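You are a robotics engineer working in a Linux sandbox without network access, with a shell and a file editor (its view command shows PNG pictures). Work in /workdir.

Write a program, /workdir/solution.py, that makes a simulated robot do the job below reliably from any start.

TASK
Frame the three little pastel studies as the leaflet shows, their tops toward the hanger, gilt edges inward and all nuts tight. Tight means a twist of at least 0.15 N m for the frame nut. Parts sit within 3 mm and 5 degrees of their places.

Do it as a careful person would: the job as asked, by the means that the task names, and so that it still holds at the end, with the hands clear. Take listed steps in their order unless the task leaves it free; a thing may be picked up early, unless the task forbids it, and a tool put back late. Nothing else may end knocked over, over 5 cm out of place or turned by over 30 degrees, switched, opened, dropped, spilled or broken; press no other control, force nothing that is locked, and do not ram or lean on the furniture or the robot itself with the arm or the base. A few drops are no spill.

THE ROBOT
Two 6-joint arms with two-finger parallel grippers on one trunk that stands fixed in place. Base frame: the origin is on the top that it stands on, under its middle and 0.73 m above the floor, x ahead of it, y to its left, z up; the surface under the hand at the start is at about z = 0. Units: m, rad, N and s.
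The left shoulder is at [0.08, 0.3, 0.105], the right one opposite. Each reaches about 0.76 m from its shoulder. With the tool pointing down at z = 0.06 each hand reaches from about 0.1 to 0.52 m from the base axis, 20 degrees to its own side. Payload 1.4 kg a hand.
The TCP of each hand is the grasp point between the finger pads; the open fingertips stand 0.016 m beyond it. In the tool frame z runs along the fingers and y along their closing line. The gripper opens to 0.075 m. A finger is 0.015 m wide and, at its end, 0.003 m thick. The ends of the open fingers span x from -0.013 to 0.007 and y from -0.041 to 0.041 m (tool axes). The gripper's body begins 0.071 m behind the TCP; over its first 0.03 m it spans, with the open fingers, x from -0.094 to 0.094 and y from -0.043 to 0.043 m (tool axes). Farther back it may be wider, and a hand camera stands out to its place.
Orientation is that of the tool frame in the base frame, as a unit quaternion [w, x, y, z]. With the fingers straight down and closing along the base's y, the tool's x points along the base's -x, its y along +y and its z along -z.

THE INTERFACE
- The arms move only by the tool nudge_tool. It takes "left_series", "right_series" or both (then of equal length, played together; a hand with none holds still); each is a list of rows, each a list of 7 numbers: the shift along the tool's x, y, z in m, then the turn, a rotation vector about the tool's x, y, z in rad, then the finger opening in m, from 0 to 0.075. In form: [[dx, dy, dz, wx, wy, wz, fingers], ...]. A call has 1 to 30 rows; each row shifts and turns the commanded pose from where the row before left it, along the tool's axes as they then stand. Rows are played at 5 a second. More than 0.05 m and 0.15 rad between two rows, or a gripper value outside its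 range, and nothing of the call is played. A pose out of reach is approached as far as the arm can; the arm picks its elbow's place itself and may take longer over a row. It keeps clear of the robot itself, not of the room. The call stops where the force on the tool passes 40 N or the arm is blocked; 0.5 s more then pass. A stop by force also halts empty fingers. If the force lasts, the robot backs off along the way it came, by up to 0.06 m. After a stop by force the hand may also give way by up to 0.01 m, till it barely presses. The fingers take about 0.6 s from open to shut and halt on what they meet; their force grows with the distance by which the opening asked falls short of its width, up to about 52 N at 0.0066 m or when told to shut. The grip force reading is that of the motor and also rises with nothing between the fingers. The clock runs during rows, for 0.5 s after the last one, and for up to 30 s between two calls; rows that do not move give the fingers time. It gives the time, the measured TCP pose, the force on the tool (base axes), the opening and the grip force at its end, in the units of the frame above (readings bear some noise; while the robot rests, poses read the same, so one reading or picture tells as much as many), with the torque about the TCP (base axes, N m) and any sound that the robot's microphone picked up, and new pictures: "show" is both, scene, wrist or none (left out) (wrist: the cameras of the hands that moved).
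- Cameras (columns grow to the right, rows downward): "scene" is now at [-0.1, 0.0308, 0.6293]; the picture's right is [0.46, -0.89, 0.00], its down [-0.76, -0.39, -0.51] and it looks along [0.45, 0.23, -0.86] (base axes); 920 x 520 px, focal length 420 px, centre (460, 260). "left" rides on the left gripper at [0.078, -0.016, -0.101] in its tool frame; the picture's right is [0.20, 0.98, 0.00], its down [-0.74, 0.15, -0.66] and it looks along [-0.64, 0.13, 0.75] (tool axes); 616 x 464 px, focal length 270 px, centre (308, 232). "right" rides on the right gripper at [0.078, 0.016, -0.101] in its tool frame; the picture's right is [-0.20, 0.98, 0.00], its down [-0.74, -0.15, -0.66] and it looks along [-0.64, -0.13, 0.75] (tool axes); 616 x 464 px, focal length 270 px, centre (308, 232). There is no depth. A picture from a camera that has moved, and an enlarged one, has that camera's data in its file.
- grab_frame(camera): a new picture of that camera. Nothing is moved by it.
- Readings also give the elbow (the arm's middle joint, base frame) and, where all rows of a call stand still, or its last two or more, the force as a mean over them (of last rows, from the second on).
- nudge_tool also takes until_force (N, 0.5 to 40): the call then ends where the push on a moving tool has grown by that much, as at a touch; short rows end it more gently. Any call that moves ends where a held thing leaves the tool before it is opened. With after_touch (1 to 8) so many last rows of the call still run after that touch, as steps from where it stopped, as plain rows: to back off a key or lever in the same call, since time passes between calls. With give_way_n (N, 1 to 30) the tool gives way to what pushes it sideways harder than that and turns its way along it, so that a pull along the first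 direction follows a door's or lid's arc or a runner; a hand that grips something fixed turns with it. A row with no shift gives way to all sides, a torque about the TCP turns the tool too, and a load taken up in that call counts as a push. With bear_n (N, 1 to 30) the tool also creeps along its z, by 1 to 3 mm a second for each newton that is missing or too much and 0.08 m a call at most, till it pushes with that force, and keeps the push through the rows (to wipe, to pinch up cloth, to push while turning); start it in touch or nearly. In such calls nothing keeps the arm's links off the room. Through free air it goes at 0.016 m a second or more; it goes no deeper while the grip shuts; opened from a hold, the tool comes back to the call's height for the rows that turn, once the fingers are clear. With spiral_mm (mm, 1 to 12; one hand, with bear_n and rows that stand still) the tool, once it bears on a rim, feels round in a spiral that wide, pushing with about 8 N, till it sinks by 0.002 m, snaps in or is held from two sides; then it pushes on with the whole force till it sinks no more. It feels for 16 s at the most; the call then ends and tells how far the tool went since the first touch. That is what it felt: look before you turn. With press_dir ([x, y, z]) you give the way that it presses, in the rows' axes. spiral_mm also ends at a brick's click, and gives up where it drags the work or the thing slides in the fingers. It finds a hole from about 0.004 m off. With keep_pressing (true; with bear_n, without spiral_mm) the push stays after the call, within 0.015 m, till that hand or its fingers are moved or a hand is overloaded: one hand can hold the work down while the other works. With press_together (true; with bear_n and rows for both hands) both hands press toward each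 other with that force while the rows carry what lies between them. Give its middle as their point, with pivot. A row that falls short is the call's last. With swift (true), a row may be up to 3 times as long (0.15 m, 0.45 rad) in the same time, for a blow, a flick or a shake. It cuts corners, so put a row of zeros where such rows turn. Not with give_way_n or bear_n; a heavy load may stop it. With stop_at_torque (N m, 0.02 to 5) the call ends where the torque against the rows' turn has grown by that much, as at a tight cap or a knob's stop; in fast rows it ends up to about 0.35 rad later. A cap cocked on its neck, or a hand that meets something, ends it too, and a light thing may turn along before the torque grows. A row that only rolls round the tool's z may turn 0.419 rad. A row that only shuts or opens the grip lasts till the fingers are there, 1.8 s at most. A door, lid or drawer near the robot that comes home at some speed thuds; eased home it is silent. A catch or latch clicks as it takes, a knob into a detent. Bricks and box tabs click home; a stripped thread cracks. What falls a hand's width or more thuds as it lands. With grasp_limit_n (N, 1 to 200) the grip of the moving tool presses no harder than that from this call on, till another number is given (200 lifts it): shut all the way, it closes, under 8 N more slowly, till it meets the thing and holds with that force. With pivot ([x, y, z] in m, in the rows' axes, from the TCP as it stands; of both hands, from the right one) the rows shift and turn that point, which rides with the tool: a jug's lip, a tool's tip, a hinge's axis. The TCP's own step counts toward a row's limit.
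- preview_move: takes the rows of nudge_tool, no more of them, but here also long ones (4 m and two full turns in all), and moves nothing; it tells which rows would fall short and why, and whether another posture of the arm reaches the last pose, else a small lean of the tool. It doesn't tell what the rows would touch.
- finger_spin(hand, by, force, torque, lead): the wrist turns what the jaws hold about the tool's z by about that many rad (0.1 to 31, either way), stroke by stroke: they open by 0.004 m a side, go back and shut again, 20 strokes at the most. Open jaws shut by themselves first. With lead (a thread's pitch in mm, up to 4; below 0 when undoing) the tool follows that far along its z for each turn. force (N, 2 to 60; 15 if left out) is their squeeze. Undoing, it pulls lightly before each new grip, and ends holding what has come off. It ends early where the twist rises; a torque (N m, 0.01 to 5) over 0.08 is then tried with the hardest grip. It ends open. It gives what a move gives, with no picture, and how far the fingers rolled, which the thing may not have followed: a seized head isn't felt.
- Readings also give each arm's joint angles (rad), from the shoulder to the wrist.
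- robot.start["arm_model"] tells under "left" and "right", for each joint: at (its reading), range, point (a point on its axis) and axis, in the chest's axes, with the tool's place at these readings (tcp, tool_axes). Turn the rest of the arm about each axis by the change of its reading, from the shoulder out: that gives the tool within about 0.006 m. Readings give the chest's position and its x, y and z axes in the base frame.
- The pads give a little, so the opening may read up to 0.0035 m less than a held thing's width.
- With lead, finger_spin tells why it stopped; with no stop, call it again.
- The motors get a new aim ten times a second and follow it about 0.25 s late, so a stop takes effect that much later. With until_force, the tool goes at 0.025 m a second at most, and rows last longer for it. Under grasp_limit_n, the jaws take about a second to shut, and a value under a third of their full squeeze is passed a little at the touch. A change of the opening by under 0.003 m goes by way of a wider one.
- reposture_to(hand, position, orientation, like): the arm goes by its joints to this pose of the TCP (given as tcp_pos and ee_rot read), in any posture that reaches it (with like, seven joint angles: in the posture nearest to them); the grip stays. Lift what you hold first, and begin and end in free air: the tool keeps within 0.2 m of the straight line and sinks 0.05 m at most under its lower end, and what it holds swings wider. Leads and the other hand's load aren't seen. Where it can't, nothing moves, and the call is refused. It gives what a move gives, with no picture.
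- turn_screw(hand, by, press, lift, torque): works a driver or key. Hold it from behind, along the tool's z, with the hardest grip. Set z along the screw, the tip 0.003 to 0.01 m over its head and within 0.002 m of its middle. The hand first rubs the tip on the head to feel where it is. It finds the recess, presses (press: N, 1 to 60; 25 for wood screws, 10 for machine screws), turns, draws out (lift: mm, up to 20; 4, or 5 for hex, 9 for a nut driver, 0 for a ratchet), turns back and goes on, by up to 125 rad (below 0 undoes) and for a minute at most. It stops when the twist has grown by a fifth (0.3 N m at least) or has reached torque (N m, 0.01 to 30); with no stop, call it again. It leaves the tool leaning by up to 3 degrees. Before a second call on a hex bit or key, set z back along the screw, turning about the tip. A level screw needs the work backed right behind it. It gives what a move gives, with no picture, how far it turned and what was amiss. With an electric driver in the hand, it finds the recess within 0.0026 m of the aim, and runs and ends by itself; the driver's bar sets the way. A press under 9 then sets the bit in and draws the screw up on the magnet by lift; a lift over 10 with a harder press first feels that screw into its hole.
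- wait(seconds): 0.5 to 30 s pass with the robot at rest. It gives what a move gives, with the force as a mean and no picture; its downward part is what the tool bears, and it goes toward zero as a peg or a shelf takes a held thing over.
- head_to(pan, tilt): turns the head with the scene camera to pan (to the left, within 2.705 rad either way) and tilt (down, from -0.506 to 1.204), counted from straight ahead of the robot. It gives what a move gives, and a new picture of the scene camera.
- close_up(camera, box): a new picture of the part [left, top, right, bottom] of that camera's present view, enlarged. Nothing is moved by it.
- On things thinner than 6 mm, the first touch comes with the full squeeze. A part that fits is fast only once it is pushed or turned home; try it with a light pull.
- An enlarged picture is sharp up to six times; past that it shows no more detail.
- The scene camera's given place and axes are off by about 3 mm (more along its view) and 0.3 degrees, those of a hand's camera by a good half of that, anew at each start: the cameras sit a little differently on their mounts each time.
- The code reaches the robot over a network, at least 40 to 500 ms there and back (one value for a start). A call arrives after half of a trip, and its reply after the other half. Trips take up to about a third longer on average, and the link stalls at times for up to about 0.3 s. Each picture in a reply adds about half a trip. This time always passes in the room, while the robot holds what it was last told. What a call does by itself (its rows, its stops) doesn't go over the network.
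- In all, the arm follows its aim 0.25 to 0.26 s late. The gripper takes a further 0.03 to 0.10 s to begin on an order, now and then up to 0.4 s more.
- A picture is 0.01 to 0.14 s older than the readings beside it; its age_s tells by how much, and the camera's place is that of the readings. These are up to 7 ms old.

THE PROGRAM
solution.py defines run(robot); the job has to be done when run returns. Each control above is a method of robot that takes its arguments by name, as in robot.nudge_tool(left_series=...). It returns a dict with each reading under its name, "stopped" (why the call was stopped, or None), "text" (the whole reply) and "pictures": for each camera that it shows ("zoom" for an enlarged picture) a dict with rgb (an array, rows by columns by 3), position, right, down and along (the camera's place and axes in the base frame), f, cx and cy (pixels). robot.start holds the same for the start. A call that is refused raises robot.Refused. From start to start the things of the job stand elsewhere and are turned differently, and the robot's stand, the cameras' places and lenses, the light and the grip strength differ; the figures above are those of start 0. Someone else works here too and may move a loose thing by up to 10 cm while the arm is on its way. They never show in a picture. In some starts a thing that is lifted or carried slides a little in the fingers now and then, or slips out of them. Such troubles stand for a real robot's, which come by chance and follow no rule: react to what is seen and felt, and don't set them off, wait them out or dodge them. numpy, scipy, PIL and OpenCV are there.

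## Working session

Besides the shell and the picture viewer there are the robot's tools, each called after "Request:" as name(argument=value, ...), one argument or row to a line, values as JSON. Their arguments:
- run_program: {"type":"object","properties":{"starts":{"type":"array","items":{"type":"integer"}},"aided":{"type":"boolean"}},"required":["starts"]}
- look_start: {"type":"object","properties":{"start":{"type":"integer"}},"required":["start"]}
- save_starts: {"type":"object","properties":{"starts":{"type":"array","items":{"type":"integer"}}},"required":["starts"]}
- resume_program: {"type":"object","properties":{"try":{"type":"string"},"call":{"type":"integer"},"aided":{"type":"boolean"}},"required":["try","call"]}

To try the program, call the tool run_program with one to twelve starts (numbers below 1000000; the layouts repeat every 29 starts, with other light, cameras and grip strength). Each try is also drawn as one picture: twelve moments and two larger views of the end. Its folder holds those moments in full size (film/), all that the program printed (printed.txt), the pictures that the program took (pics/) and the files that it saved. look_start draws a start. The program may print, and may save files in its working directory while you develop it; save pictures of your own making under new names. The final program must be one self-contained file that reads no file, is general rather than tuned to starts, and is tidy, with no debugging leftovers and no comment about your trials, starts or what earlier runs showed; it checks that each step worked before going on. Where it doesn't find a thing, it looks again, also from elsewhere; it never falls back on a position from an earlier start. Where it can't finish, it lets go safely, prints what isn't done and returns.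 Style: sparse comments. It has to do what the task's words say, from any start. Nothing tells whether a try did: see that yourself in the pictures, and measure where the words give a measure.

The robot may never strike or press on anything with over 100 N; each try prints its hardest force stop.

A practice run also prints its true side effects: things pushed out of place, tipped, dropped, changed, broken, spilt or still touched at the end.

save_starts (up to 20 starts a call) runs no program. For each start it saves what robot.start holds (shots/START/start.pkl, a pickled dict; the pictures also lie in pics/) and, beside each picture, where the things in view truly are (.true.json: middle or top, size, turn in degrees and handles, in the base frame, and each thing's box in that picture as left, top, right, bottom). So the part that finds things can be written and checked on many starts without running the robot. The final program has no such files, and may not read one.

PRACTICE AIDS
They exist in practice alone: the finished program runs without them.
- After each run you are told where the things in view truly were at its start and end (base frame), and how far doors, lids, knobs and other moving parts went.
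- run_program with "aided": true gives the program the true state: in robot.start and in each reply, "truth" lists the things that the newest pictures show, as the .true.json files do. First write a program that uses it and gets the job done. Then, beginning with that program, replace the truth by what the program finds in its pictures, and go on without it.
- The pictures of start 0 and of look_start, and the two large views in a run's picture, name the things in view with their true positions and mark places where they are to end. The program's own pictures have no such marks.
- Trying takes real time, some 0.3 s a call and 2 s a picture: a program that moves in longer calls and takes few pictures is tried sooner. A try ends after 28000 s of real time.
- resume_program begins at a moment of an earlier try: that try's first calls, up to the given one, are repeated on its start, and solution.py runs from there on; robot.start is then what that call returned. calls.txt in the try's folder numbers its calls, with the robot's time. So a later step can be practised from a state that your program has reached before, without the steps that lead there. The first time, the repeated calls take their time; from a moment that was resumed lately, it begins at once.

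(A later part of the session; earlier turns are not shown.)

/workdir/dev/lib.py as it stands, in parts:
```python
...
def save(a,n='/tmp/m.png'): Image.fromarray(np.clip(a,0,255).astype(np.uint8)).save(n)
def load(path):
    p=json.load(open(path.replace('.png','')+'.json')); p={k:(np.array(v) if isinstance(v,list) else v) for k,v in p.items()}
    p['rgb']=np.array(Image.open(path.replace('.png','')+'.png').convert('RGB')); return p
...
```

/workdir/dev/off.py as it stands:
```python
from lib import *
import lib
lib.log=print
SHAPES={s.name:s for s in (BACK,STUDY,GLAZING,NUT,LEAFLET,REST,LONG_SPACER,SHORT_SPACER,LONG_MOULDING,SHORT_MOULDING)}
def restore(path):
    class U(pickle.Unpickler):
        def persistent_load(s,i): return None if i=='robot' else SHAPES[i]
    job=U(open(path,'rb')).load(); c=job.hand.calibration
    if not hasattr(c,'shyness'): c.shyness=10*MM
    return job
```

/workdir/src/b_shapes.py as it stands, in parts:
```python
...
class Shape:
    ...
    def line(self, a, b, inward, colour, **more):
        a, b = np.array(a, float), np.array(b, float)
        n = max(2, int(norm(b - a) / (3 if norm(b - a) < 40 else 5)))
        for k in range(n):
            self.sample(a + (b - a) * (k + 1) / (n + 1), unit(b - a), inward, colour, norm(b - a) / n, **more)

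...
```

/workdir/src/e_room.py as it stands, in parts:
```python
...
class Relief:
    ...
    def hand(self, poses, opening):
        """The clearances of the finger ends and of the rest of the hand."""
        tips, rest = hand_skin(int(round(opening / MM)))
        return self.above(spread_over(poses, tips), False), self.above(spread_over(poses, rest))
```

Request:
run_program(
  starts=[29,46,49,56,4,8,10,12],
  aided=true,
)

```text
start 29: the program ran to its end; ended at 1376 s after 1065 calls; force stops 0; side effects: none; picture: runs/049_start29/film.png
truly, at the start (base frame, m): frame back middle [0.501, 0.146, 0.039], turned -179.0 degrees; little hill study middle [0.386, 0.298, 0.017], turned -179.0 degrees; little birch study middle [0.542, 0.3, 0.017], turned -179.0 degrees; little pear study middle [0.464, 0.299, 0.017], turned -179.0 degrees; long spacer middle [0.729, 0.319, 0.018], turned -179.0 degrees; short spacer middle [0.21, 0.074, 0.018], turned -89.0 degrees; long moulding middle [0.322, 0.14, 0.016], turned -89.0 degrees; short moulding middle [0.208, 0.244, 0.016], turned -89.0 degrees; long spacer middle [0.73, 0.271, 0.018], turned -179.0 degrees; short spacer middle [0.155, 0.073, 0.018], turned -89.0 degrees; long moulding middle [0.266, 0.14, 0.016], turned -89.0 degrees; short moulding middle [0.153, 0.243, 0.016], turned -89.0 degrees; glazing sheet middle [0.753, 0.046, 0.036], turned -89.0 degrees; frame nut middle [0.746, 0.221, 0.016], turned -179.0 degrees; frame nut middle [0.686, 0.22, 0.016], turned -179.0 degrees; frame nut middle [0.319, 0.315, 0.016], turned -179.0 degrees
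truly, at the end (base frame, m): frame back middle [0.329, 0.18, 0.039], turned -134.0 degrees; little hill study middle [0.372, 0.242, 0.026], turned -134.0 degrees; little birch study middle [0.32, 0.188, 0.026], turned -134.0 degrees; little pear study middle [0.269, 0.134, 0.026], turned -134.0 degrees; long spacer middle [0.272, 0.236, 0.03], turned -134.0 degrees; short spacer middle [0.234, 0.098, 0.03], turned -44.0 degrees; long moulding middle [0.37, 0.141, 0.049], turned 46.0 degrees; short moulding middle [0.235, 0.098, 0.049], turned -44.0 degrees; long spacer middle [0.371, 0.14, 0.03], turned -134.0 degrees; short spacer middle [0.408, 0.278, 0.03], turned -44.0 degrees; long moulding middle [0.272, 0.235, 0.049], turned -134.0 degrees; short moulding middle [0.407, 0.278, 0.049], turned 136.0 degrees; glazing sheet middle [0.321, 0.189, 0.04], turned -134.0 degrees; frame nut middle [0.745, 0.221, 0.016], turned -179.0 degrees; frame nut middle [0.358, 0.325, 0.066], turned -160.0 degrees; frame nut middle [0.186, 0.145, 0.063], turned 178.0 degrees
Setback: the nut is not on its stud
Setback: lost sight of the frame
Setback: lost sight of the frame
Setback: lost sight of the frame
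Setback: lost sight of the frame
Setback: lost sight of the frame
Setback: lost sight of the frame
Giving up: lost sight of the frame
Not done: nut, nut

start 46: the program ran to its end; ended at 1300 s after 904 calls; force stops 0; side effects: none; picture: runs/049_start46/film.png
truly, at the start (base frame, m): frame back middle [0.498, 0.145, 0.039], turned 180.0 degrees; little hill study middle [0.385, 0.299, 0.017], turned 180.0 degrees; little birch study middle [0.541, 0.298, 0.017], turned 180.0 degrees; little pear study middle [0.463, 0.298, 0.017], turned 180.0 degrees; long spacer middle [0.729, 0.314, 0.018], turned 180.0 degrees; short spacer middle [0.206, 0.077, 0.018], turned -90.0 degrees; long moulding middle [0.318, 0.142, 0.016], turned -90.0 degrees; short moulding middle [0.206, 0.247, 0.016], turned -90.0 degrees; long spacer middle [0.728, 0.266, 0.018], turned 180.0 degrees; short spacer middle [0.151, 0.077, 0.018], turned -90.0 degrees; long moulding middle [0.262, 0.142, 0.016], turned -90.0 degrees; short moulding middle [0.151, 0.247, 0.016], turned -90.0 degrees; glazing sheet middle [0.748, 0.04, 0.036], turned -90.0 degrees; frame nut middle [0.743, 0.215, 0.016], turned 180.0 degrees; frame nut middle [0.683, 0.216, 0.016], turned 180.0 degrees; frame nut middle [0.319, 0.317, 0.016], turned 180.0 degrees
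truly, at the end (base frame, m): frame back middle [0.38, 0.181, 0.039], turned -147.0 degrees; little hill study middle [0.436, 0.231, 0.026], turned -147.0 degrees; little birch study middle [0.374, 0.19, 0.026], turned -147.0 degrees; little pear study middle [0.312, 0.15, 0.026], turned -146.0 degrees; long spacer middle [0.337, 0.248, 0.03], turned -146.0 degrees; short spacer middle [0.478, 0.26, 0.03], turned -57.0 degrees; long moulding middle [0.336, 0.247, 0.049], turned -147.0 degrees; short moulding middle [0.27, 0.122, 0.049], turned -56.0 degrees; long spacer middle [0.411, 0.134, 0.03], turned -147.0 degrees; short spacer middle [0.269, 0.122, 0.03], turned -57.0 degrees; long moulding middle [0.412, 0.134, 0.049], turned 34.0 degrees; short moulding middle [0.479, 0.259, 0.049], turned 123.0 degrees; glazing sheet middle [0.374, 0.192, 0.041], turned -146.0 degrees; frame nut middle [0.743, 0.215, 0.016], turned 180.0 degrees; frame nut middle [0.683, 0.216, 0.016], turned 180.0 degrees; frame nut middle [0.311, 0.346, 0.016], turned -149.0 degrees
Setback: the arm stopped: stopped in row 12 (left hand): the held thing left the tool; the commanded pose is now the measured one
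Setback: the arm stopped: stopped in row 8 (left hand): the held thing left the tool; the commanded pose is now the measured one
Setback: the arm stopped: stopped in row 9 (left hand): the held thing left the tool; the commanded pose is now the measured one
Setback: missed the nut
Setback: no free way
Setback: the nut is not where it was
Setback: the nut is not where it was
Setback: the nut is not where it was
Setback: the nut is not where it was
Setback: the nut is not where it was
Setback: the nut is not where it was
Setback: the nut is not where it was
Setback: the nut is not where it was
Setback: the nut is not where it was
Setback: the nut is not where it was
Giving up: the nut is not where it was
Not done: nut, nut, nut

start 49: the program ran to its end; ended at 1912 s after 1444 calls; force stops 0; side effects: none; picture: runs/049_start49/film.png
truly, at the start (base frame, m): frame back middle [0.513, 0.14, 0.039], turned -179.0 degrees; little hill study middle [0.398, 0.293, 0.017], turned -179.0 degrees; little birch study middle [0.554, 0.294, 0.017], turned -179.0 degrees; little pear study middle [0.476, 0.293, 0.017], turned -179.0 degrees; long spacer middle [0.741, 0.312, 0.018], turned -179.0 degrees; short spacer middle [0.221, 0.069, 0.018], turned -89.0 degrees; long moulding middle [0.333, 0.135, 0.016], turned -89.0 degrees; short moulding middle [0.22, 0.239, 0.016], turned -89.0 degrees; long spacer middle [0.742, 0.264, 0.018], turned -179.0 degrees; short spacer middle [0.166, 0.068, 0.018], turned -89.0 degrees; long moulding middle [0.277, 0.134, 0.016], turned -89.0 degrees; short moulding middle [0.165, 0.238, 0.016], turned -89.0 degrees; glazing sheet middle [0.764, 0.039, 0.036], turned -89.0 degrees; frame nut middle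 [0.757, 0.214, 0.016], turned -179.0 degrees; frame nut middle [0.697, 0.213, 0.016], turned -179.0 degrees; frame nut middle [0.331, 0.31, 0.016], turned -179.0 degrees
truly, at the end (base frame, m): frame back middle [0.316, 0.195, 0.039], turned -143.0 degrees; little hill study middle [0.369, 0.247, 0.026], turned -143.0 degrees; little birch study middle [0.308, 0.204, 0.026], turned -143.0 degrees; little pear study middle [0.25, 0.159, 0.026], turned -143.0 degrees; long spacer middle [0.269, 0.259, 0.03], turned -143.0 degrees; short spacer middle [0.41, 0.279, 0.03], turned -54.0 degrees; long moulding middle [0.269, 0.259, 0.049], turned -143.0 degrees; short moulding middle [0.21, 0.129, 0.049], turned -53.0 degrees; long spacer middle [0.35, 0.149, 0.03], turned -144.0 degrees; short spacer middle [0.209, 0.129, 0.03], turned -53.0 degrees; long moulding middle [0.35, 0.15, 0.049], turned 37.0 degrees; short moulding middle [0.409, 0.279, 0.049], turned 126.0 degrees; glazing sheet middle [0.31, 0.205, 0.04], turned -143.0 degrees; frame nut middle [0.45, 0.224, 0.063], turned 142.0 degrees; frame nut middle [0.369, 0.333, 0.063], turned 1.0 degrees; frame nut middle [0.25, 0.075, 0.063], turned 6.0 degrees
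Setback: the arm stopped: stopped in row 9 (left hand): the arm was blocked (arm near the robot's body); the commanded pose is now the measured one
Setback: lost sight of the nut in the hand
Setback: missed the nut
Setback: missed the nut
Setback: lost sight of the frame
Setback: the nut did not follow
The studies are framed and all four nuts are tight.

start 56: the program ran to its end; ended at 2069 s after 1453 calls; force stops 0; side effects: none; picture: runs/049_start56/film.png
truly, at the start (base frame, m): frame back middle [0.514, 0.134, 0.039], turned 179.0 degrees; little hill study middle [0.402, 0.289, 0.017], turned 179.0 degrees; little birch study middle [0.558, 0.288, 0.017], turned 179.0 degrees; little pear study middle [0.48, 0.288, 0.017], turned 179.0 degrees; long spacer middle [0.745, 0.302, 0.018], turned 179.0 degrees; short spacer middle [0.221, 0.069, 0.018], turned -91.0 degrees; long moulding middle [0.334, 0.133, 0.016], turned -91.0 degrees; short moulding middle [0.223, 0.239, 0.016], turned -91.0 degrees; long spacer middle [0.745, 0.254, 0.018], turned 179.0 degrees; short spacer middle [0.166, 0.069, 0.018], turned -91.0 degrees; long moulding middle [0.278, 0.133, 0.016], turned -91.0 degrees; short moulding middle [0.168, 0.239, 0.016], turned -91.0 degrees; glazing sheet middle [0.763, 0.028, 0.036], turned -91.0 degrees; frame nut middle [0.759, 0.203, 0.016], turned 179.0 degrees; frame nut middle [0.699, 0.204, 0.016], turned 179.0 degrees; frame nut middle [0.336, 0.308, 0.016], turned 179.0 degrees
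truly, at the end (base frame, m): frame back middle [0.34, 0.148, 0.039], turned -122.0 degrees; little hill study middle [0.369, 0.216, 0.026], turned -122.0 degrees; little birch study middle [0.331, 0.153, 0.026], turned -122.0 degrees; little pear study middle [0.292, 0.09, 0.026], turned -122.0 degrees; long spacer middle [0.273, 0.189, 0.03], turned -122.0 degrees; short spacer middle [0.265, 0.047, 0.03], turned -31.0 degrees; long moulding middle [0.388, 0.118, 0.049], turned 59.0 degrees; short moulding middle [0.265, 0.047, 0.049], turned -31.0 degrees; long spacer middle [0.388, 0.118, 0.03], turned -122.0 degrees; short spacer middle [0.396, 0.26, 0.03], turned -32.0 degrees; long moulding middle [0.272, 0.189, 0.049], turned -121.0 degrees; short moulding middle [0.395, 0.26, 0.049], turned 149.0 degrees; glazing sheet middle [0.33, 0.154, 0.04], turned -122.0 degrees; frame nut middle [0.453, 0.225, 0.063], turned 48.0 degrees; frame nut middle [0.323, 0.012, 0.063], turned 98.0 degrees; frame nut middle [0.338, 0.296, 0.063], turned -65.0 degrees
Setback: the arm stopped: stopped in row 12 (left hand): the arm was blocked (arm near the robot's body); the commanded pose is now the measured one
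Setback: missed the short moulding
Setback: the arm stopped: stopped in row 1 (left hand): the held thing left the tool; the commanded pose is now the measured one
Setback: the nut did not follow
The studies are framed and all four nuts are tight.

start 4: the program ran to its end; ended at 1258 s after 791 calls; force stops 0; side effects: none; picture: runs/049_start4/film.png
truly, at the start (base frame, m): frame back middle [0.512, 0.147, 0.039], turned -179.0 degrees; little hill study middle [0.396, 0.298, 0.017], turned -179.0 degrees; little birch study middle [0.552, 0.301, 0.017], turned -179.0 degrees; little pear study middle [0.474, 0.3, 0.017], turned -179.0 degrees; long spacer middle [0.739, 0.321, 0.018], turned -179.0 degrees; short spacer middle [0.221, 0.073, 0.018], turned -89.0 degrees; long moulding middle [0.332, 0.14, 0.016], turned -89.0 degrees; short moulding middle [0.218, 0.243, 0.016], turned -89.0 degrees; long spacer middle [0.74, 0.273, 0.018], turned -179.0 degrees; short spacer middle [0.166, 0.072, 0.018], turned -89.0 degrees; long moulding middle [0.276, 0.139, 0.016], turned -89.0 degrees; short moulding middle [0.163, 0.242, 0.016], turned -89.0 degrees; glazing sheet middle [0.764, 0.048, 0.036], turned -89.0 degrees; frame nut middle [0.755, 0.223, 0.016], turned -179.0 degrees; frame nut middle [0.695, 0.222, 0.016], turned -179.0 degrees; frame nut middle [0.329, 0.315, 0.016], turned -179.0 degrees
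truly, at the end (base frame, m): frame back middle [0.387, 0.176, 0.039], turned -154.0 degrees; little hill study middle [0.449, 0.219, 0.026], turned -154.0 degrees; little birch study middle [0.382, 0.187, 0.026], turned -155.0 degrees; little pear study middle [0.315, 0.155, 0.026], turned -154.0 degrees; long spacer middle [0.352, 0.248, 0.03], turned -154.0 degrees; short spacer middle [0.495, 0.241, 0.03], turned -64.0 degrees; long moulding middle [0.412, 0.125, 0.049], turned 26.0 degrees; short moulding middle [0.26, 0.128, 0.053], turned -73.0 degrees; long spacer middle [0.411, 0.126, 0.03], turned -154.0 degrees; short spacer middle [0.269, 0.132, 0.03], turned -64.0 degrees; long moulding middle [0.352, 0.248, 0.049], turned -154.0 degrees; short moulding middle [0.495, 0.241, 0.05], turned 115.0 degrees; glazing sheet middle [0.382, 0.188, 0.041], turned -154.0 degrees; frame nut middle [0.755, 0.223, 0.016], turned -179.0 degrees; frame nut middle [0.695, 0.222, 0.016], turned -179.0 degrees; frame nut middle [0.33, 0.31, 0.016], turned -177.0 degrees
Setback: the back did not follow
Setback: the arm stopped: out of reach
Setback: lost sight of the frame
Setback: lost sight of the frame
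Setback: lost sight of the frame
Setback: lost sight of the frame
Setback: lost sight of the frame
Setback: lost sight of the frame
Setback: lost sight of the frame
Giving up: lost sight of the frame
Not done: nut, nut, nut, nut

start 8: the program ran to its end; ended at 651 s after 552 calls; force stops 0; side effects: none; picture: runs/049_start8/film.png
truly, at the start (base frame, m): frame back middle [0.517, 0.142, 0.039], turned -180.0 degrees; little hill study middle [0.403, 0.295, 0.017], turned -180.0 degrees; little birch study middle [0.559, 0.296, 0.017], turned -180.0 degrees; little pear study middle [0.481, 0.296, 0.017], turned -180.0 degrees; long spacer middle [0.746, 0.313, 0.018], turned -180.0 degrees; short spacer middle [0.225, 0.072, 0.018], turned -90.0 degrees; long moulding middle [0.337, 0.138, 0.016], turned -90.0 degrees; short moulding middle [0.224, 0.242, 0.016], turned -90.0 degrees; long spacer middle [0.746, 0.265, 0.018], turned -180.0 degrees; short spacer middle [0.17, 0.072, 0.018], turned -90.0 degrees; long moulding middle [0.281, 0.137, 0.016], turned -90.0 degrees; short moulding middle [0.169, 0.242, 0.016], turned -90.0 degrees; glazing sheet middle [0.767, 0.04, 0.036], turned -90.0 degrees; frame nut middle [0.762, 0.215, 0.016], turned -180.0 degrees; frame nut middle [0.702, 0.215, 0.016], turned -180.0 degrees; frame nut middle [0.336, 0.313, 0.016], turned -180.0 degrees
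truly, at the end (base frame, m): frame back middle [0.357, 0.165, 0.039], turned -137.0 degrees; little hill study middle [0.403, 0.223, 0.026], turned -137.0 degrees; little birch study middle [0.349, 0.172, 0.026], turned -137.0 degrees; little pear study middle [0.294, 0.123, 0.026], turned -137.0 degrees; long spacer middle [0.302, 0.223, 0.03], turned -137.0 degrees; short spacer middle [0.441, 0.259, 0.03], turned -47.0 degrees; long moulding middle [0.302, 0.223, 0.049], turned -137.0 degrees; short moulding middle [0.257, 0.089, 0.049], turned -47.0 degrees; long spacer middle [0.395, 0.123, 0.03], turned -137.0 degrees; short spacer middle [0.257, 0.088, 0.03], turned -47.0 degrees; long moulding middle [0.395, 0.124, 0.049], turned 43.0 degrees; short moulding middle [0.187, 0.267, 0.016], turned -90.0 degrees; glazing sheet middle [0.349, 0.174, 0.041], turned -137.0 degrees; frame nut middle [0.761, 0.215, 0.016], turned -180.0 degrees; frame nut middle [0.701, 0.215, 0.016], turned -180.0 degrees; frame nut middle [0.336, 0.313, 0.016], turned -180.0 degrees
Setback: the arm stopped: stopped in row 11 (left hand): the arm was blocked (arm near the robot's body); the commanded pose is now the measured one
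Setback: no way to bring the short moulding to its place
Setback: no way to bring the short moulding to its place
Setback: no way to bring the short moulding to its place
Setback: no way to bring the short moulding to its place
Setback: no way to bring the short moulding to its place
Setback: no way to bring the short moulding to its place
Giving up: no way to bring the short moulding to its place
Not done: short moulding, nut, nut, nut, nut

start 10: the program ran to its end; ended at 198 s after 122 calls; force stops 0; side effects: none; picture: runs/049_start10/film.png
truly, at the start (base frame, m): frame back middle [0.496, 0.139, 0.039], turned 179.0 degrees; little hill study middle [0.387, 0.295, 0.017], turned 179.0 degrees; little birch study middle [0.543, 0.292, 0.017], turned 179.0 degrees; little pear study middle [0.465, 0.294, 0.017], turned 179.0 degrees; long spacer middle [0.73, 0.304, 0.018], turned 179.0 degrees; short spacer middle [0.203, 0.078, 0.018], turned -91.0 degrees; long moulding middle [0.316, 0.14, 0.016], turned -91.0 degrees; short moulding middle [0.207, 0.248, 0.016], turned -91.0 degrees; long spacer middle [0.729, 0.256, 0.018], turned 179.0 degrees; short spacer middle [0.148, 0.079, 0.018], turned -91.0 degrees; long moulding middle [0.26, 0.141, 0.016], turned -91.0 degrees; short moulding middle [0.152, 0.249, 0.016], turned -91.0 degrees; glazing sheet middle [0.744, 0.03, 0.036], turned -91.0 degrees; frame nut middle [0.743, 0.205, 0.016], turned 179.0 degrees; frame nut middle [0.683, 0.206, 0.016], turned 179.0 degrees; frame nut middle [0.321, 0.315, 0.016], turned 179.0 degrees
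truly, at the end (base frame, m): frame back middle [0.496, 0.139, 0.039], turned 179.0 degrees; little hill study middle [0.571, 0.149, 0.026], turned 179.0 degrees; little birch study middle [0.63, 0.284, 0.017], turned 179.0 degrees; little pear study middle [0.422, 0.153, 0.026], turned 178.0 degrees; long spacer middle [0.794, 0.301, 0.018], turned 178.0 degrees; short spacer middle [0.203, 0.078, 0.018], turned -91.0 degrees; long moulding middle [0.316, 0.14, 0.016], turned -91.0 degrees; short moulding middle [0.207, 0.248, 0.016], turned -91.0 degrees; long spacer middle [0.792, 0.25, 0.018], turned 179.0 degrees; short spacer middle [0.148, 0.079, 0.018], turned -91.0 degrees; long moulding middle [0.26, 0.141, 0.016], turned -91.0 degrees; short moulding middle [0.152, 0.249, 0.016], turned -91.0 degrees; glazing sheet middle [0.744, 0.03, 0.036], turned -91.0 degrees; frame nut middle [0.743, 0.205, 0.016], turned 179.0 degrees; frame nut middle [0.683, 0.206, 0.016], turned 179.0 degrees; frame nut middle [0.321, 0.315, 0.016], turned 179.0 degrees
Setback: missed the birch
Setback: missed the birch
Setback: missed the birch
Setback: no way to bring the birch to its place
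Setback: no way to bring the birch to its place
Setback: no way to bring the birch to its place
Setback: no way to bring the birch to its place
Giving up: no way to bring the birch to its place
Not done: birch, long spacer, long spacer, short spacer, short spacer, glazing, long moulding, long moulding, short moulding, short moulding, nut, nut, nut, nut

start 12: the program ran to its end; ended at 1682 s after 1040 calls; force stops 7, the hardest at 40 N; side effects: none; picture: runs/049_start12/film.png
truly, at the start (base frame, m): frame back middle [0.504, 0.142, 0.039], turned 178.0 degrees; little hill study middle [0.395, 0.299, 0.017], turned 178.0 degrees; little birch study middle [0.551, 0.294, 0.017], turned 178.0 degrees; little pear study middle [0.473, 0.297, 0.017], turned 178.0 degrees; long spacer middle [0.739, 0.305, 0.018], turned 178.0 degrees; short spacer middle [0.21, 0.083, 0.018], turned -92.0 degrees; long moulding middle [0.324, 0.144, 0.016], turned -92.0 degrees; short moulding middle [0.215, 0.253, 0.016], turned -92.0 degrees; long spacer middle [0.737, 0.257, 0.018], turned 178.0 degrees; short spacer middle [0.155, 0.084, 0.018], turned -92.0 degrees; long moulding middle [0.268, 0.146, 0.016], turned -92.0 degrees; short moulding middle [0.16, 0.254, 0.016], turned -92.0 degrees; glazing sheet middle [0.75, 0.031, 0.036], turned -92.0 degrees; frame nut middle [0.751, 0.206, 0.016], turned 178.0 degrees; frame nut middle [0.691, 0.208, 0.016], turned 178.0 degrees; frame nut middle [0.329, 0.319, 0.016], turned 178.0 degrees
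truly, at the end (base frame, m): frame back middle [0.339, 0.18, 0.039], turned -129.0 degrees; little hill study middle [0.377, 0.243, 0.026], turned -129.0 degrees; little birch study middle [0.33, 0.186, 0.026], turned -130.0 degrees; little pear study middle [0.283, 0.13, 0.026], turned -129.0 degrees; long spacer middle [0.278, 0.231, 0.03], turned -129.0 degrees; short spacer middle [0.409, 0.285, 0.03], turned -40.0 degrees; long moulding middle [0.383, 0.144, 0.049], turned 51.0 degrees; short moulding middle [0.25, 0.091, 0.049], turned -39.0 degrees; long spacer middle [0.382, 0.144, 0.03], turned -129.0 degrees; short spacer middle [0.25, 0.09, 0.03], turned -39.0 degrees; long moulding middle [0.277, 0.23, 0.049], turned -129.0 degrees; short moulding middle [0.41, 0.283, 0.049], turned 140.0 degrees; glazing sheet middle [0.33, 0.189, 0.04], turned -129.0 degrees; frame nut middle [0.801, 0.183, 0.016], turned 169.0 degrees; frame nut middle [0.462, 0.241, 0.063], turned 89.0 degrees; frame nut middle [0.198, 0.134, 0.063], turned 178.0 degrees
Setback: the arm stopped: stopped in row 7 (left hand): the held thing left the tool; the commanded pose is now the measured one
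Setback: the nut has moved
Setback: the nut has moved
Setback: the arm stopped: stopped in row 1 (left hand): the force on the tool passed its limit at 40 N (the readings are from after the stop); the commanded pose is now the measured one
Setback: the arm stopped: stopped in row 11 (left hand): the force on the tool passed its limit at 40 N (the readings are from after the stop); the commanded pose is now the measured one
Setback: the arm stopped: stopped in row 11 (left hand): the force on the tool passed its limit at 40 N (the readings are from after the stop); the commanded pose is now the measured one
Setback: the arm stopped: stopped in row 2 (left hand): the force on the tool passed its limit at 40 N (the readings are from after the stop); the commanded pose is now the measured one
Setback: the arm stopped: stopped in row 11 (left hand): the force on the tool passed its limit at 40 N (the readings are from after the stop); the commanded pose is now the measured one
Setback: the arm stopped: stopped in row 2 (left hand): the force on the tool passed its limit at 40 N (the readings are from after the stop); the commanded pose is now the measured one
Setback: the arm stopped: stopped in row 12 (left hand): the force on the tool passed its limit at 40 N (the readings are from after the stop); the commanded pose is now the measured one
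Giving up: the arm stopped: stopped in row 12 (left hand): the force on the tool passed its limit at 40 N (the readings are from after the stop); the commanded pose is now the measured one
Not done: nut
```

```bash
awk 'NR%12==1' /tmp/mon.txt | head -30; cd /workdir; for s in 29 46 49 56 4 8 10 12; do echo -n "$s: "; grep CHECKPOINT runs/049_start$s/log.txt | tail -1; done; cat dev/lg.sh dev/seg.sh dev/mont.py
```

```text
bash: line 278: setsid: command not found
29: CHECKPOINT 1054 trouble t=0 pics 378 cpu 128 wall 3719
46: CHECKPOINT 902 trouble t=0 pics 363 cpu 154 wall 2714
49: CHECKPOINT 1442 step t=1906 pics 476 cpu 168 wall 4828
56: CHECKPOINT 1451 step t=2063 pics 487 cpu 203 wall 5023
4: CHECKPOINT 780 trouble t=0 pics 311 cpu 115 wall 2312
8: CHECKPOINT 550 trouble t=0 pics 232 cpu 97 wall 1398
10: CHECKPOINT 120 trouble t=0 pics 55 cpu 41 wall 246
12: CHECKPOINT 1037 trouble t=1672 pics 364 cpu 142 wall 3384
#!/bin/bash
grep -v '^ fit\|^      [a-z]\|^  File\|^File\|^    \(rai\|self\|ret\|hand\|way\|bench\|(self\)\|Traceback\|^$\|^lib.Tr\|\^\^\|None stops so far: [0-9]*$' /workdir/runs/$1*/log.txt | cut -c1-${2:-220}
seg () 
{ 
    grep -v '^  File\|^File\|^    \(rai\|self\|ret\|hand\|way\|bench\|(self\)\|Traceback\|^$\|^lib.Tr\|\^\^\|None stops so far: [0-9]*$' runs/$1/log.txt | awk -v a=$2 -v b=$3 '/^CHECKPOINT/{n=$2} n>=a && n<b' | cut -c1-${4:-200}
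}
import sys,glob
from PIL import Image, ImageDraw
def mont(files,out,cols=2,w=616):
    ims=[Image.open(f).convert('RGB') for f in files]
    ims=[i.resize((w,int(i.height*w/i.width)),Image.LANCZOS) if i.width!=w else i for i in ims]
    h=max(i.height for i in ims); rows=(len(ims)+cols-1)//cols
    M=Image.new('RGB',(w*cols,h*rows))
    for k,(i,f) in enumerate(zip(ims,files)):
        ImageDraw.Draw(i).text((3,3),f.split('/')[-1],fill=(255,0,255)); M.paste(i,(k%cols*w,k//cols*h))
    M.save(out)
if __name__=='__main__':
    run=glob.glob('/workdir/runs/%s_*'%sys.argv[1])[0] if '_' not in sys.argv[1] else '/workdir/runs/'+sys.argv[1]
    cols=int(sys.argv[2]); w=int(sys.argv[3])
    fs=[]
    for n in sys.argv[4:]:
        fs+=sorted(glob.glob(run+'/pics/%s*.png'%n)) or sorted(glob.glob(run+'/%s*'%n))
    mont(fs,'/tmp/m.png',cols,w)
```

```bash
cd /workdir; grep -n "CHECKPOINT\|^PLAN\|^TROUBLE\|^grip\|^around\|stopped=" runs/049_start10/log.txt | cut -c1-200 | head -50
```

```text
23:PLAN place pear 0.0013485866839423914 [0.0 0.0 21.5 | yaw 0.00 lean 180.00] [-73.9 0.1 12.7 | yaw 0.00 lean 4.72]
29:around pear [0.2 -0.6 -0.1 | 0.03 0.14 0.16]
30:grip pear 0.0509 [-0.0 0.0 -1.0 | -0.07 0.27 -0.24]
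62:CHECKPOINT 39 step t=0 pics 19 cpu 17 wall 97
85:PLAN place hill 0.4 [0.0 0.0 21.5 | yaw 0.00 lean 180.00] [73.2 0.2 16.2 | yaw 0.00 lean 12.26]
91:around hill [-0.2 -0.4 0.8 | -0.11 -0.01 -0.18]
92:grip hill 0.0509 [-0.4 -0.5 0.2 | -0.12 0.04 -0.01]
127:CHECKPOINT 67 step t=0 pics 30 cpu 20 wall 143
144:PLAN place birch 0.750031176937186 [-1.0 0.0 22.6 | yaw -90.00 lean 174.00] [-0.1 0.1 12.7 | yaw 0.00 lean 4.72]
150:around birch [-0.1 -0.3 1.3 | 0.04 -0.07 0.27]
151:grip birch 0.0 [2.4 -0.8 3.7 | -0.25 -0.90 -0.18]
152:TROUBLE missed the birch
167:CHECKPOINT 75 trouble t=116 pics 33 cpu 21 wall 154
177:PLAN place birch 1.5041864681333863 [-2.1 0.0 23.4 | yaw -90.00 lean 168.00] [-0.1 0.1 12.7 | yaw 0.00 lean 4.72]
183:around birch [-0.7 0.9 -0.3 | 0.17 0.29 0.14]
184:grip birch 0.0 [0.1 0.4 1.9 | -0.05 -0.07 -0.09]
185:TROUBLE missed the birch
200:CHECKPOINT 87 trouble t=139 pics 38 cpu 26 wall 179
213:PLAN place birch 3.00451471042836 [-2.0 1.7 23.6 | yaw -169.55 lean 164.43] [0.1 0.1 12.7 | yaw 0.00 lean 4.72]
219:around birch [0.4 -0.1 0.5 | -0.33 0.00 -0.01]
220:grip birch 0.0 [1.2 -2.8 3.0 | -1.32 -0.61 0.02]
221:TROUBLE missed the birch
236:CHECKPOINT 100 trouble t=163 pics 43 cpu 32 wall 207
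249:TROUBLE no way to bring the birch to its place
258:CHECKPOINT 105 trouble t=0 pics 46 cpu 37 wall 221
266:TROUBLE no way to bring the birch to its place
275:CHECKPOINT 110 trouble t=0 pics 49 cpu 38 wall 230
283:TROUBLE no way to bring the birch to its place
292:CHECKPOINT 115 trouble t=0 pics 52 cpu 39 wall 238
300:TROUBLE no way to bring the birch to its place
309:CHECKPOINT 120 trouble t=0 pics 55 cpu 41 wall 246
```

```bash
cd /workdir; (nohup dev/mon.sh > /tmp/mon.txt 2>&1 &); sed -n 128,152p runs/049_start10/log.txt | cut -c1-220; ls runs/049_start10/pics | grep png | sed -n 28,40p; ls runs/049_start10/*.jpg | head -30
```

```text
 fit#68 strays reach 4 bbac:0.95/157 lmou:0.97/183 lmou:0.98/174 smou:0.93/76 smou:0.92/77 sspa:1.00/64 sspa:1.00/60 hhil:1.00/29 bbir:0.95/29 ppea:0.96/50 ggla:1.00/21 rres:0.99/21
 fit#68 refit reach 16 
      long spacer moved [-0.0 0.0 0.0 | -0.00 -0.00 0.00] sd [7.0 7.0 0.0 | 0.01 0.01 2.50] [727.9 258.5 9.0 | yaw 178.80 lean 0.00]
polish long spacer 0.00/0.00 -> 0.00/0.00 [0.0 0.0 0.0 | 0.00 0.00 0.00]
 fit#68 refit reach 16 
      nut moved [0.0 0.0 0.0 | 0.00 -0.00 0.00] sd [7.0 7.0 0.0 | 0.01 0.01 2.50] [263.4 318.1 9.0 | yaw -0.14 lean 0.00]
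polish nut 0.00/0.00 -> 0.00/0.00 [0.0 0.0 0.0 | 0.00 0.00 0.00]
 fit#68 refit reach 16 
      nut moved [0.0 -0.0 0.0 | -0.00 -0.00 -0.00] sd [7.0 7.0 0.0 | 0.01 0.01 2.50] [319.3 316.9 9.0 | yaw 0.14 lean 0.00]
polish nut 0.00/0.00 -> 0.00/0.00 [0.0 0.0 0.0 | 0.00 0.00 0.00]
 fit#68 refit reach 16 
      nut moved [0.0 0.0 0.0 | 0.00 -0.00 0.00] sd [7.0 7.0 0.0 | 0.01 0.01 2.50] [682.0 209.3 9.0 | yaw 0.11 lean 0.00]
polish nut 0.00/0.00 -> 0.00/0.00 [0.0 0.0 0.0 | 0.00 0.00 0.00]
 fit#68 refit reach 16 
      nut moved [0.0 0.0 0.0 | -0.00 -0.00 0.00] sd [7.0 7.0 0.0 | 0.01 0.01 2.50] [741.8 208.0 9.0 | yaw 0.12 lean 0.00]
polish nut 0.00/0.00 -> 0.00/0.00 [0.0 0.0 0.0 | 0.00 0.00 0.00]
PLAN place birch 0.750031176937186 [-1.0 0.0 22.6 | yaw -90.00 lean 174.00] [-0.1 0.1 12.7 | yaw 0.00 lean 4.72]
 fit#71 look reach 23 bbac:0.90/43 lspa:1.00/59 lspa:1.00/60 bbir:0.96/62 nnut:1.00/13
      hand moved [-0.2 0.1 -0.6 | 0.18 0.29 0.12] sd [0.1 0.2 0.2 | 0.27 0.08 0.05] [536.0 294.0 63.6 | yaw -91.43 lean 174.47]
 fit#71 look reach 5 bbac:0.93/161 lspa:1.00/73 lspa:1.00/114 hhil:0.84/50 bbir:0.95/122 ppea:0.99/22 ggla:1.00/39 nnut:1.00/13 nnut:1.00/41
      hand moved [-0.1 0.0 0.1 | -0.10 -0.02 -0.02] sd [0.2 0.2 0.2 | 0.32 0.08 0.05] [535.9 294.0 63.7 | yaw -93.41 lean 174.44]
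      birch moved [-0.2 0.0 0.0 | 0.00 -0.00 -0.15] sd [0.1 0.1 0.0 | 0.00 0.00 0.21] [542.0 294.4 9.0 | yaw -1.21 lean 0.00]
around birch [-0.1 -0.3 1.3 | 0.04 -0.07 0.27]
grip birch 0.0 [2.4 -0.8 3.7 | -0.25 -0.90 -0.18]
TROUBLE missed the birch
063_left.png
064_zoom.png
068_left.png
069_zoom.png
079_left.png
080_zoom.png
081_zoom.png
084_left.png
085_zoom.png
094_zoom.png
095_zoom.png
096_zoom.png
099_left.png
runs/049_start10/f005_0.jpg
runs/049_start10/f005_1.jpg
runs/049_start10/f005_2.jpg
runs/049_start10/f014_0.jpg
runs/049_start10/f040_0.jpg
runs/049_start10/f068_0.jpg
runs/049_start10/f080_0.jpg
runs/049_start10/f080_1.jpg
runs/049_start10/f080_2.jpg
runs/049_start10/f092_0.jpg
runs/049_start10/f092_1.jpg
runs/049_start10/f092_2.jpg
runs/049_start10/f105_0.jpg
runs/049_start10/f105_1.jpg
runs/049_start10/f105_2.jpg
runs/049_start10/f110_0.jpg
runs/049_start10/f110_1.jpg
runs/049_start10/f110_2.jpg
runs/049_start10/f115_0.jpg
runs/049_start10/f115_1.jpg
runs/049_start10/f115_2.jpg
runs/049_start10/f120_0.jpg
runs/049_start10/f120_1.jpg
runs/049_start10/f120_2.jpg
```

```bash
cd /workdir; ls runs/049_start10/pics | grep png | tr '\n' ' '; sed -n 60,102p runs/049_start10/calls.txt | cut -c1-160 | head -30; python3 dev/mont.py 049_start10 3 500 068 069 079 084 085 099
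```

```text
000_left.png 000_right.png 000_scene.png 002_scene.png 003_zoom.png 004_zoom.png 005_zoom.png 008_left.png 010_left.png 013_left.png 015_left.png 016_zoom.png 021_left.png 022_zoom.png 029_left.png 030_zoom.png 034_left.png 035_zoom.png 038_left.png 039_zoom.png 045_left.png 046_zoom.png 047_zoom.png 051_left.png 052_zoom.png 058_left.png 059_zoom.png 063_left.png 064_zoom.png 068_left.png 069_zoom.png 079_left.png 080_zoom.png 081_zoom.png 084_left.png 085_zoom.png 094_zoom.png 095_zoom.png 096_zoom.png 099_left.png 100_zoom.png 108_zoom.png 109_zoom.png 110_zoom.png 113_left.png 114_zoom.png 123_zoom.png 124_zoom.png 125_zoom.png 129_zoom.png 130_zoom.png 131_zoom.png 134_zoom.png 135_zoom.png 136_zoom.png 140_zoom.png 141_zoom.png 142_zoom.png 60 98.5 s nudge_tool
61 99.7 s nudge_tool
62 100.9 s nudge_tool
63 102.2 s nudge_tool
64 103.7 s nudge_tool
65 105.2 s nudge_tool
66 105.5 s grab_frame
67 105.9 s close_up
68 106.8 s close_up
69 110.4 s nudge_tool
70 110.6 s grab_frame
71 111.0 s close_up
72 113.0 s nudge_tool
73 113.9 s nudge_tool
74 114.9 s nudge_tool
75 116.5 s nudge_tool
76 117.8 s nudge_tool
77 122.8 s nudge_tool
78 123.0 s close_up
79 123.4 s close_up
80 123.8 s close_up
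81 133.6 s nudge_tool
82 133.9 s grab_frame
83 134.2 s close_up
84 136.2 s nudge_tool
85 137.1 s nudge_tool
86 138.1 s nudge_tool
87 139.4 s nudge_tool
88 140.8 s nudge_tool
89 145.6 s nudge_tool
```

View /tmp/m.png

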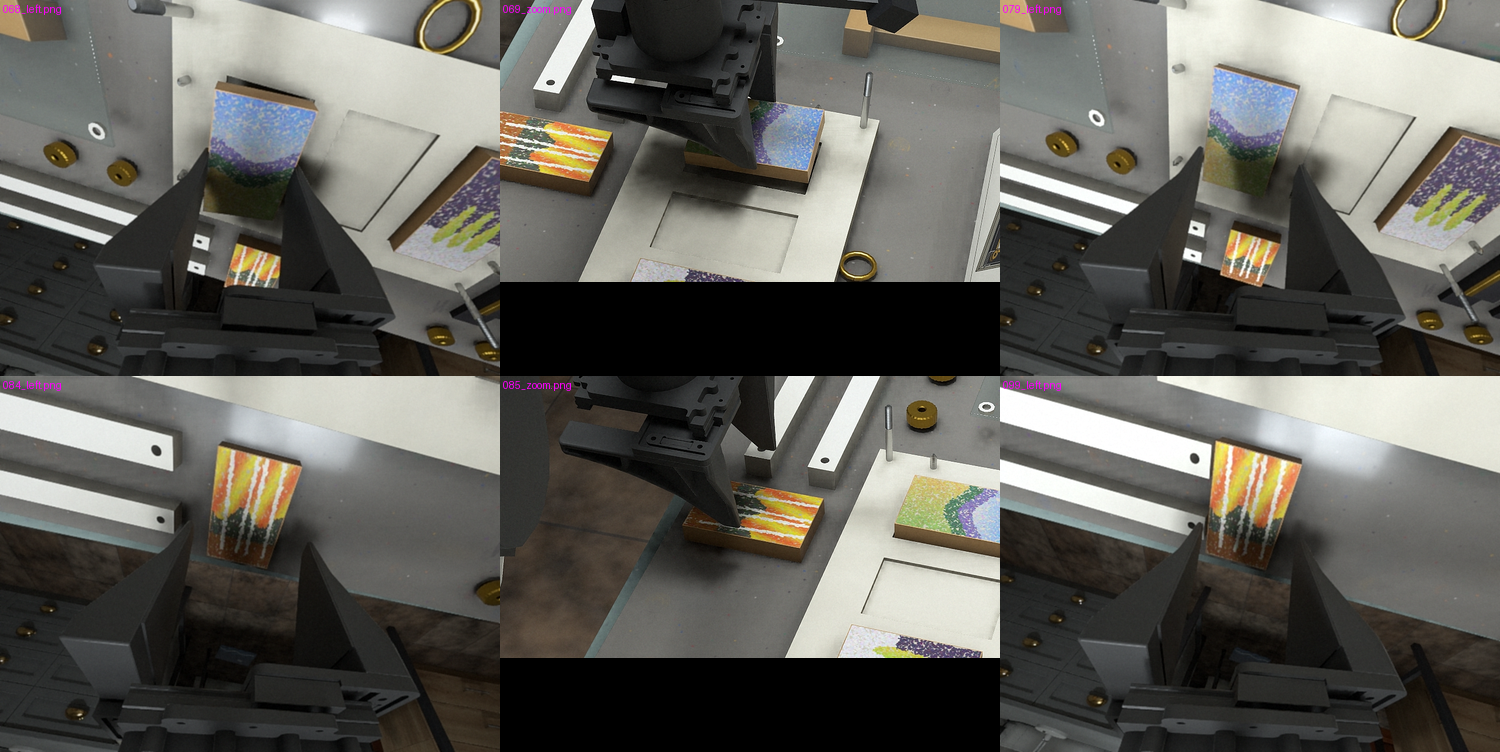

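```bash
cd /workdir/dev; cat > /tmp/x.py <<'EOF'
import sys; sys.path.insert(0,'/workdir/dev')
from off import *
for s in (29,46,49,56,4,8,10,12):
    f=sorted(glob.glob('/workdir/runs/049_start%d/ck_*.pkl'%s),key=lambda p:int(p.split('ck_')[1][:-4]))[-1]
    job=restore(f); c=job.hand.calibration
    print(s,(c.x[:6]/DEG).round(1),(c.x[6:12]*1e3).round(1),(c.x[12:]/DEG).round(2), (job.hand.lens[:3,3]*1e3).round(1))
ims=[]
for s in (0,4,8,10,12,17):
    p=load('/workdir/shots/%d/pics/000_left.png'%s); print(s,p['f'],p['cx'],p['cy'])
    ims.append(cv2.resize((255*(p['rgb'][160:464,40:560]/255.)**0.6).astype(np.uint8),None,fx=1,fy=1))
save(np.vstack([np.hstack(ims[:3]),np.hstack(ims[3:])]))
EOF
python3 /tmp/x.py
```

```text
29 [ 0.1 -0.2  0.3 -0.1  1.9 -2.3] [ 2.1 -3.1 -0.9  0.8 -0.9 -5.1] [ 0.15 -0.08  0.02] [  77.8  -15.5 -101. ]
46 [-0.5 -0.   0.1 -3.7 -1.   0.9] [-7.8  7.3  0.9 -0.2 -1.4 -1.4] [ 0.11 -0.04  0.02] [  77.2  -16.1 -101. ]
49 [ 0.9  0.1  0.3 -0.7  3.3 -0.3] [-6.3 -6.9 -0.3 -0.2 -1.1 -1.6] [ 0.12 -0.13  0.02] [  77.5  -16.1 -100.8]
56 [-0.3 -0.  -0.1  4.4 -0.9  0.5] [15.1  2.9 -6.1 -2.   1.6 -0.3] [ 0.01 -0.24 -0.02] [  77.9  -16.4 -101.2]
4 [-0.1 -0.1  0.3  4.4 -0.2  0.8] [20.9  6.7 -5.  -1.5  0.4 -2.4] [ 0.08 -0.06 -0.01] [  77.7  -15.8 -101. ]
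8 [ 0.  -0.1  0.2 -0.6  0.4  0.1] [-2.3 -2.2 -0.3  0.8 -0.2  1.1] [ 0.01 -0.14  0.  ] [  76.9  -16.1 -101.3]
10 [ 0.6  0.1  0.6 -0.5  2.4 -1.6] [-0.1 -2.3 -1.1 -1.5 -0.5 -0.6] [ 0.08 -0.18  0.01] [  77.3  -15.8 -100.9]
12 [ 0.3  0.   0.1  4.  -0.6 -0.6] [14.4  2.4 -4.1 -0.4  0.8 -0.7] [ 0.11 -0.01 -0.01] [  78.   -16.6 -101. ]
0 269.7 308.0 232.0
4 269.7 308.0 232.0
8 269.7 308.0 232.0
10 269.7 308.0 232.0
12 269.7 308.0 232.0
17 269.7 308.0 232.0
```

View /tmp/m.png

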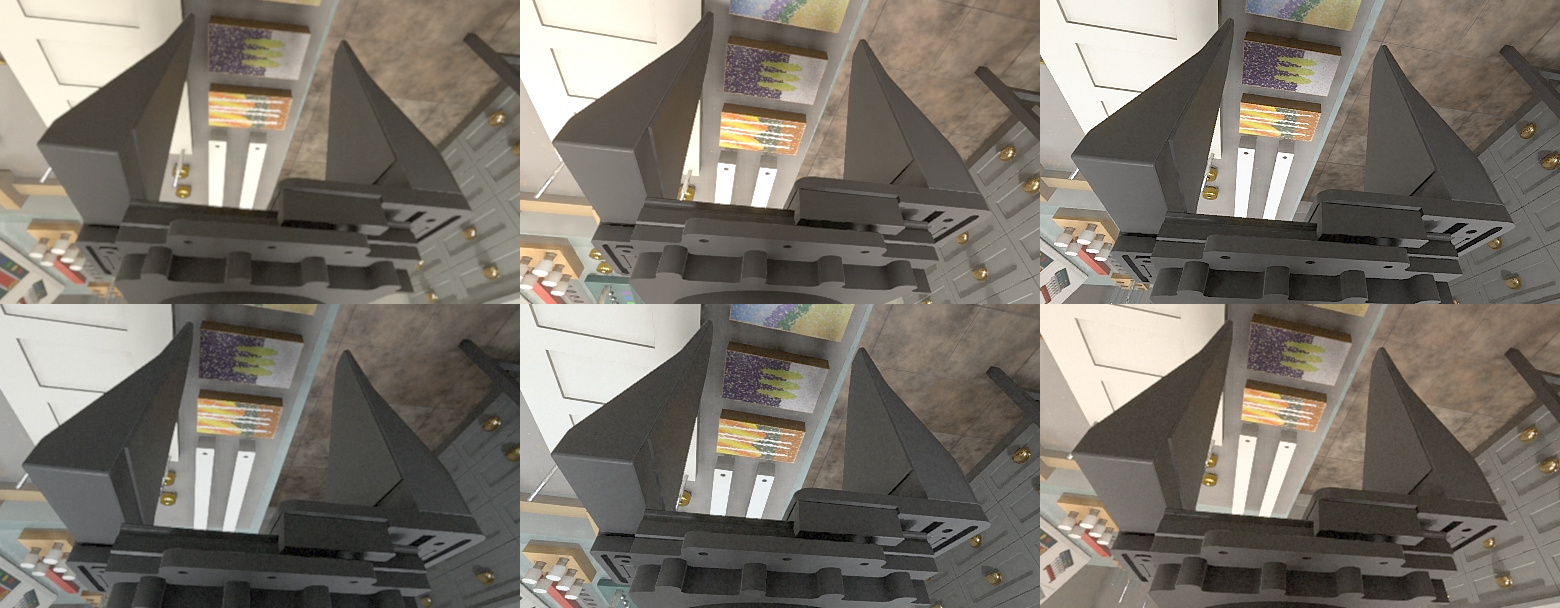

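```bash
cd /workdir/dev; cat > /tmp/x.py <<'EOF'
import sys; sys.path.insert(0,'/workdir/dev')
from off import *
p=load('/workdir/shots/8/pics/000_left.png')
x0,y0,k=50,160,3
im=cv2.resize((255*np.clip(p['rgb'][y0:464,x0:560]/190.,0,1)**0.6).astype(np.uint8),None,fx=k,fy=k,interpolation=cv2.INTER_CUBIC)
for x in range(x0,560,25):
    cv2.line(im,((x-x0)*k,0),((x-x0)*k,8),(255,0,0),1); cv2.putText(im,str(x),((x-x0)*k,20),0,0.4,(255,0,0))
for y in range(175,464,25):
    cv2.line(im,(0,(y-y0)*k),(8,(y-y0)*k),(255,0,0),1); cv2.putText(im,str(y),(10,(y-y0)*k),0,0.4,(255,0,0))
save(im)
EOF
python3 /tmp/x.py
```

```text
(no output)
```

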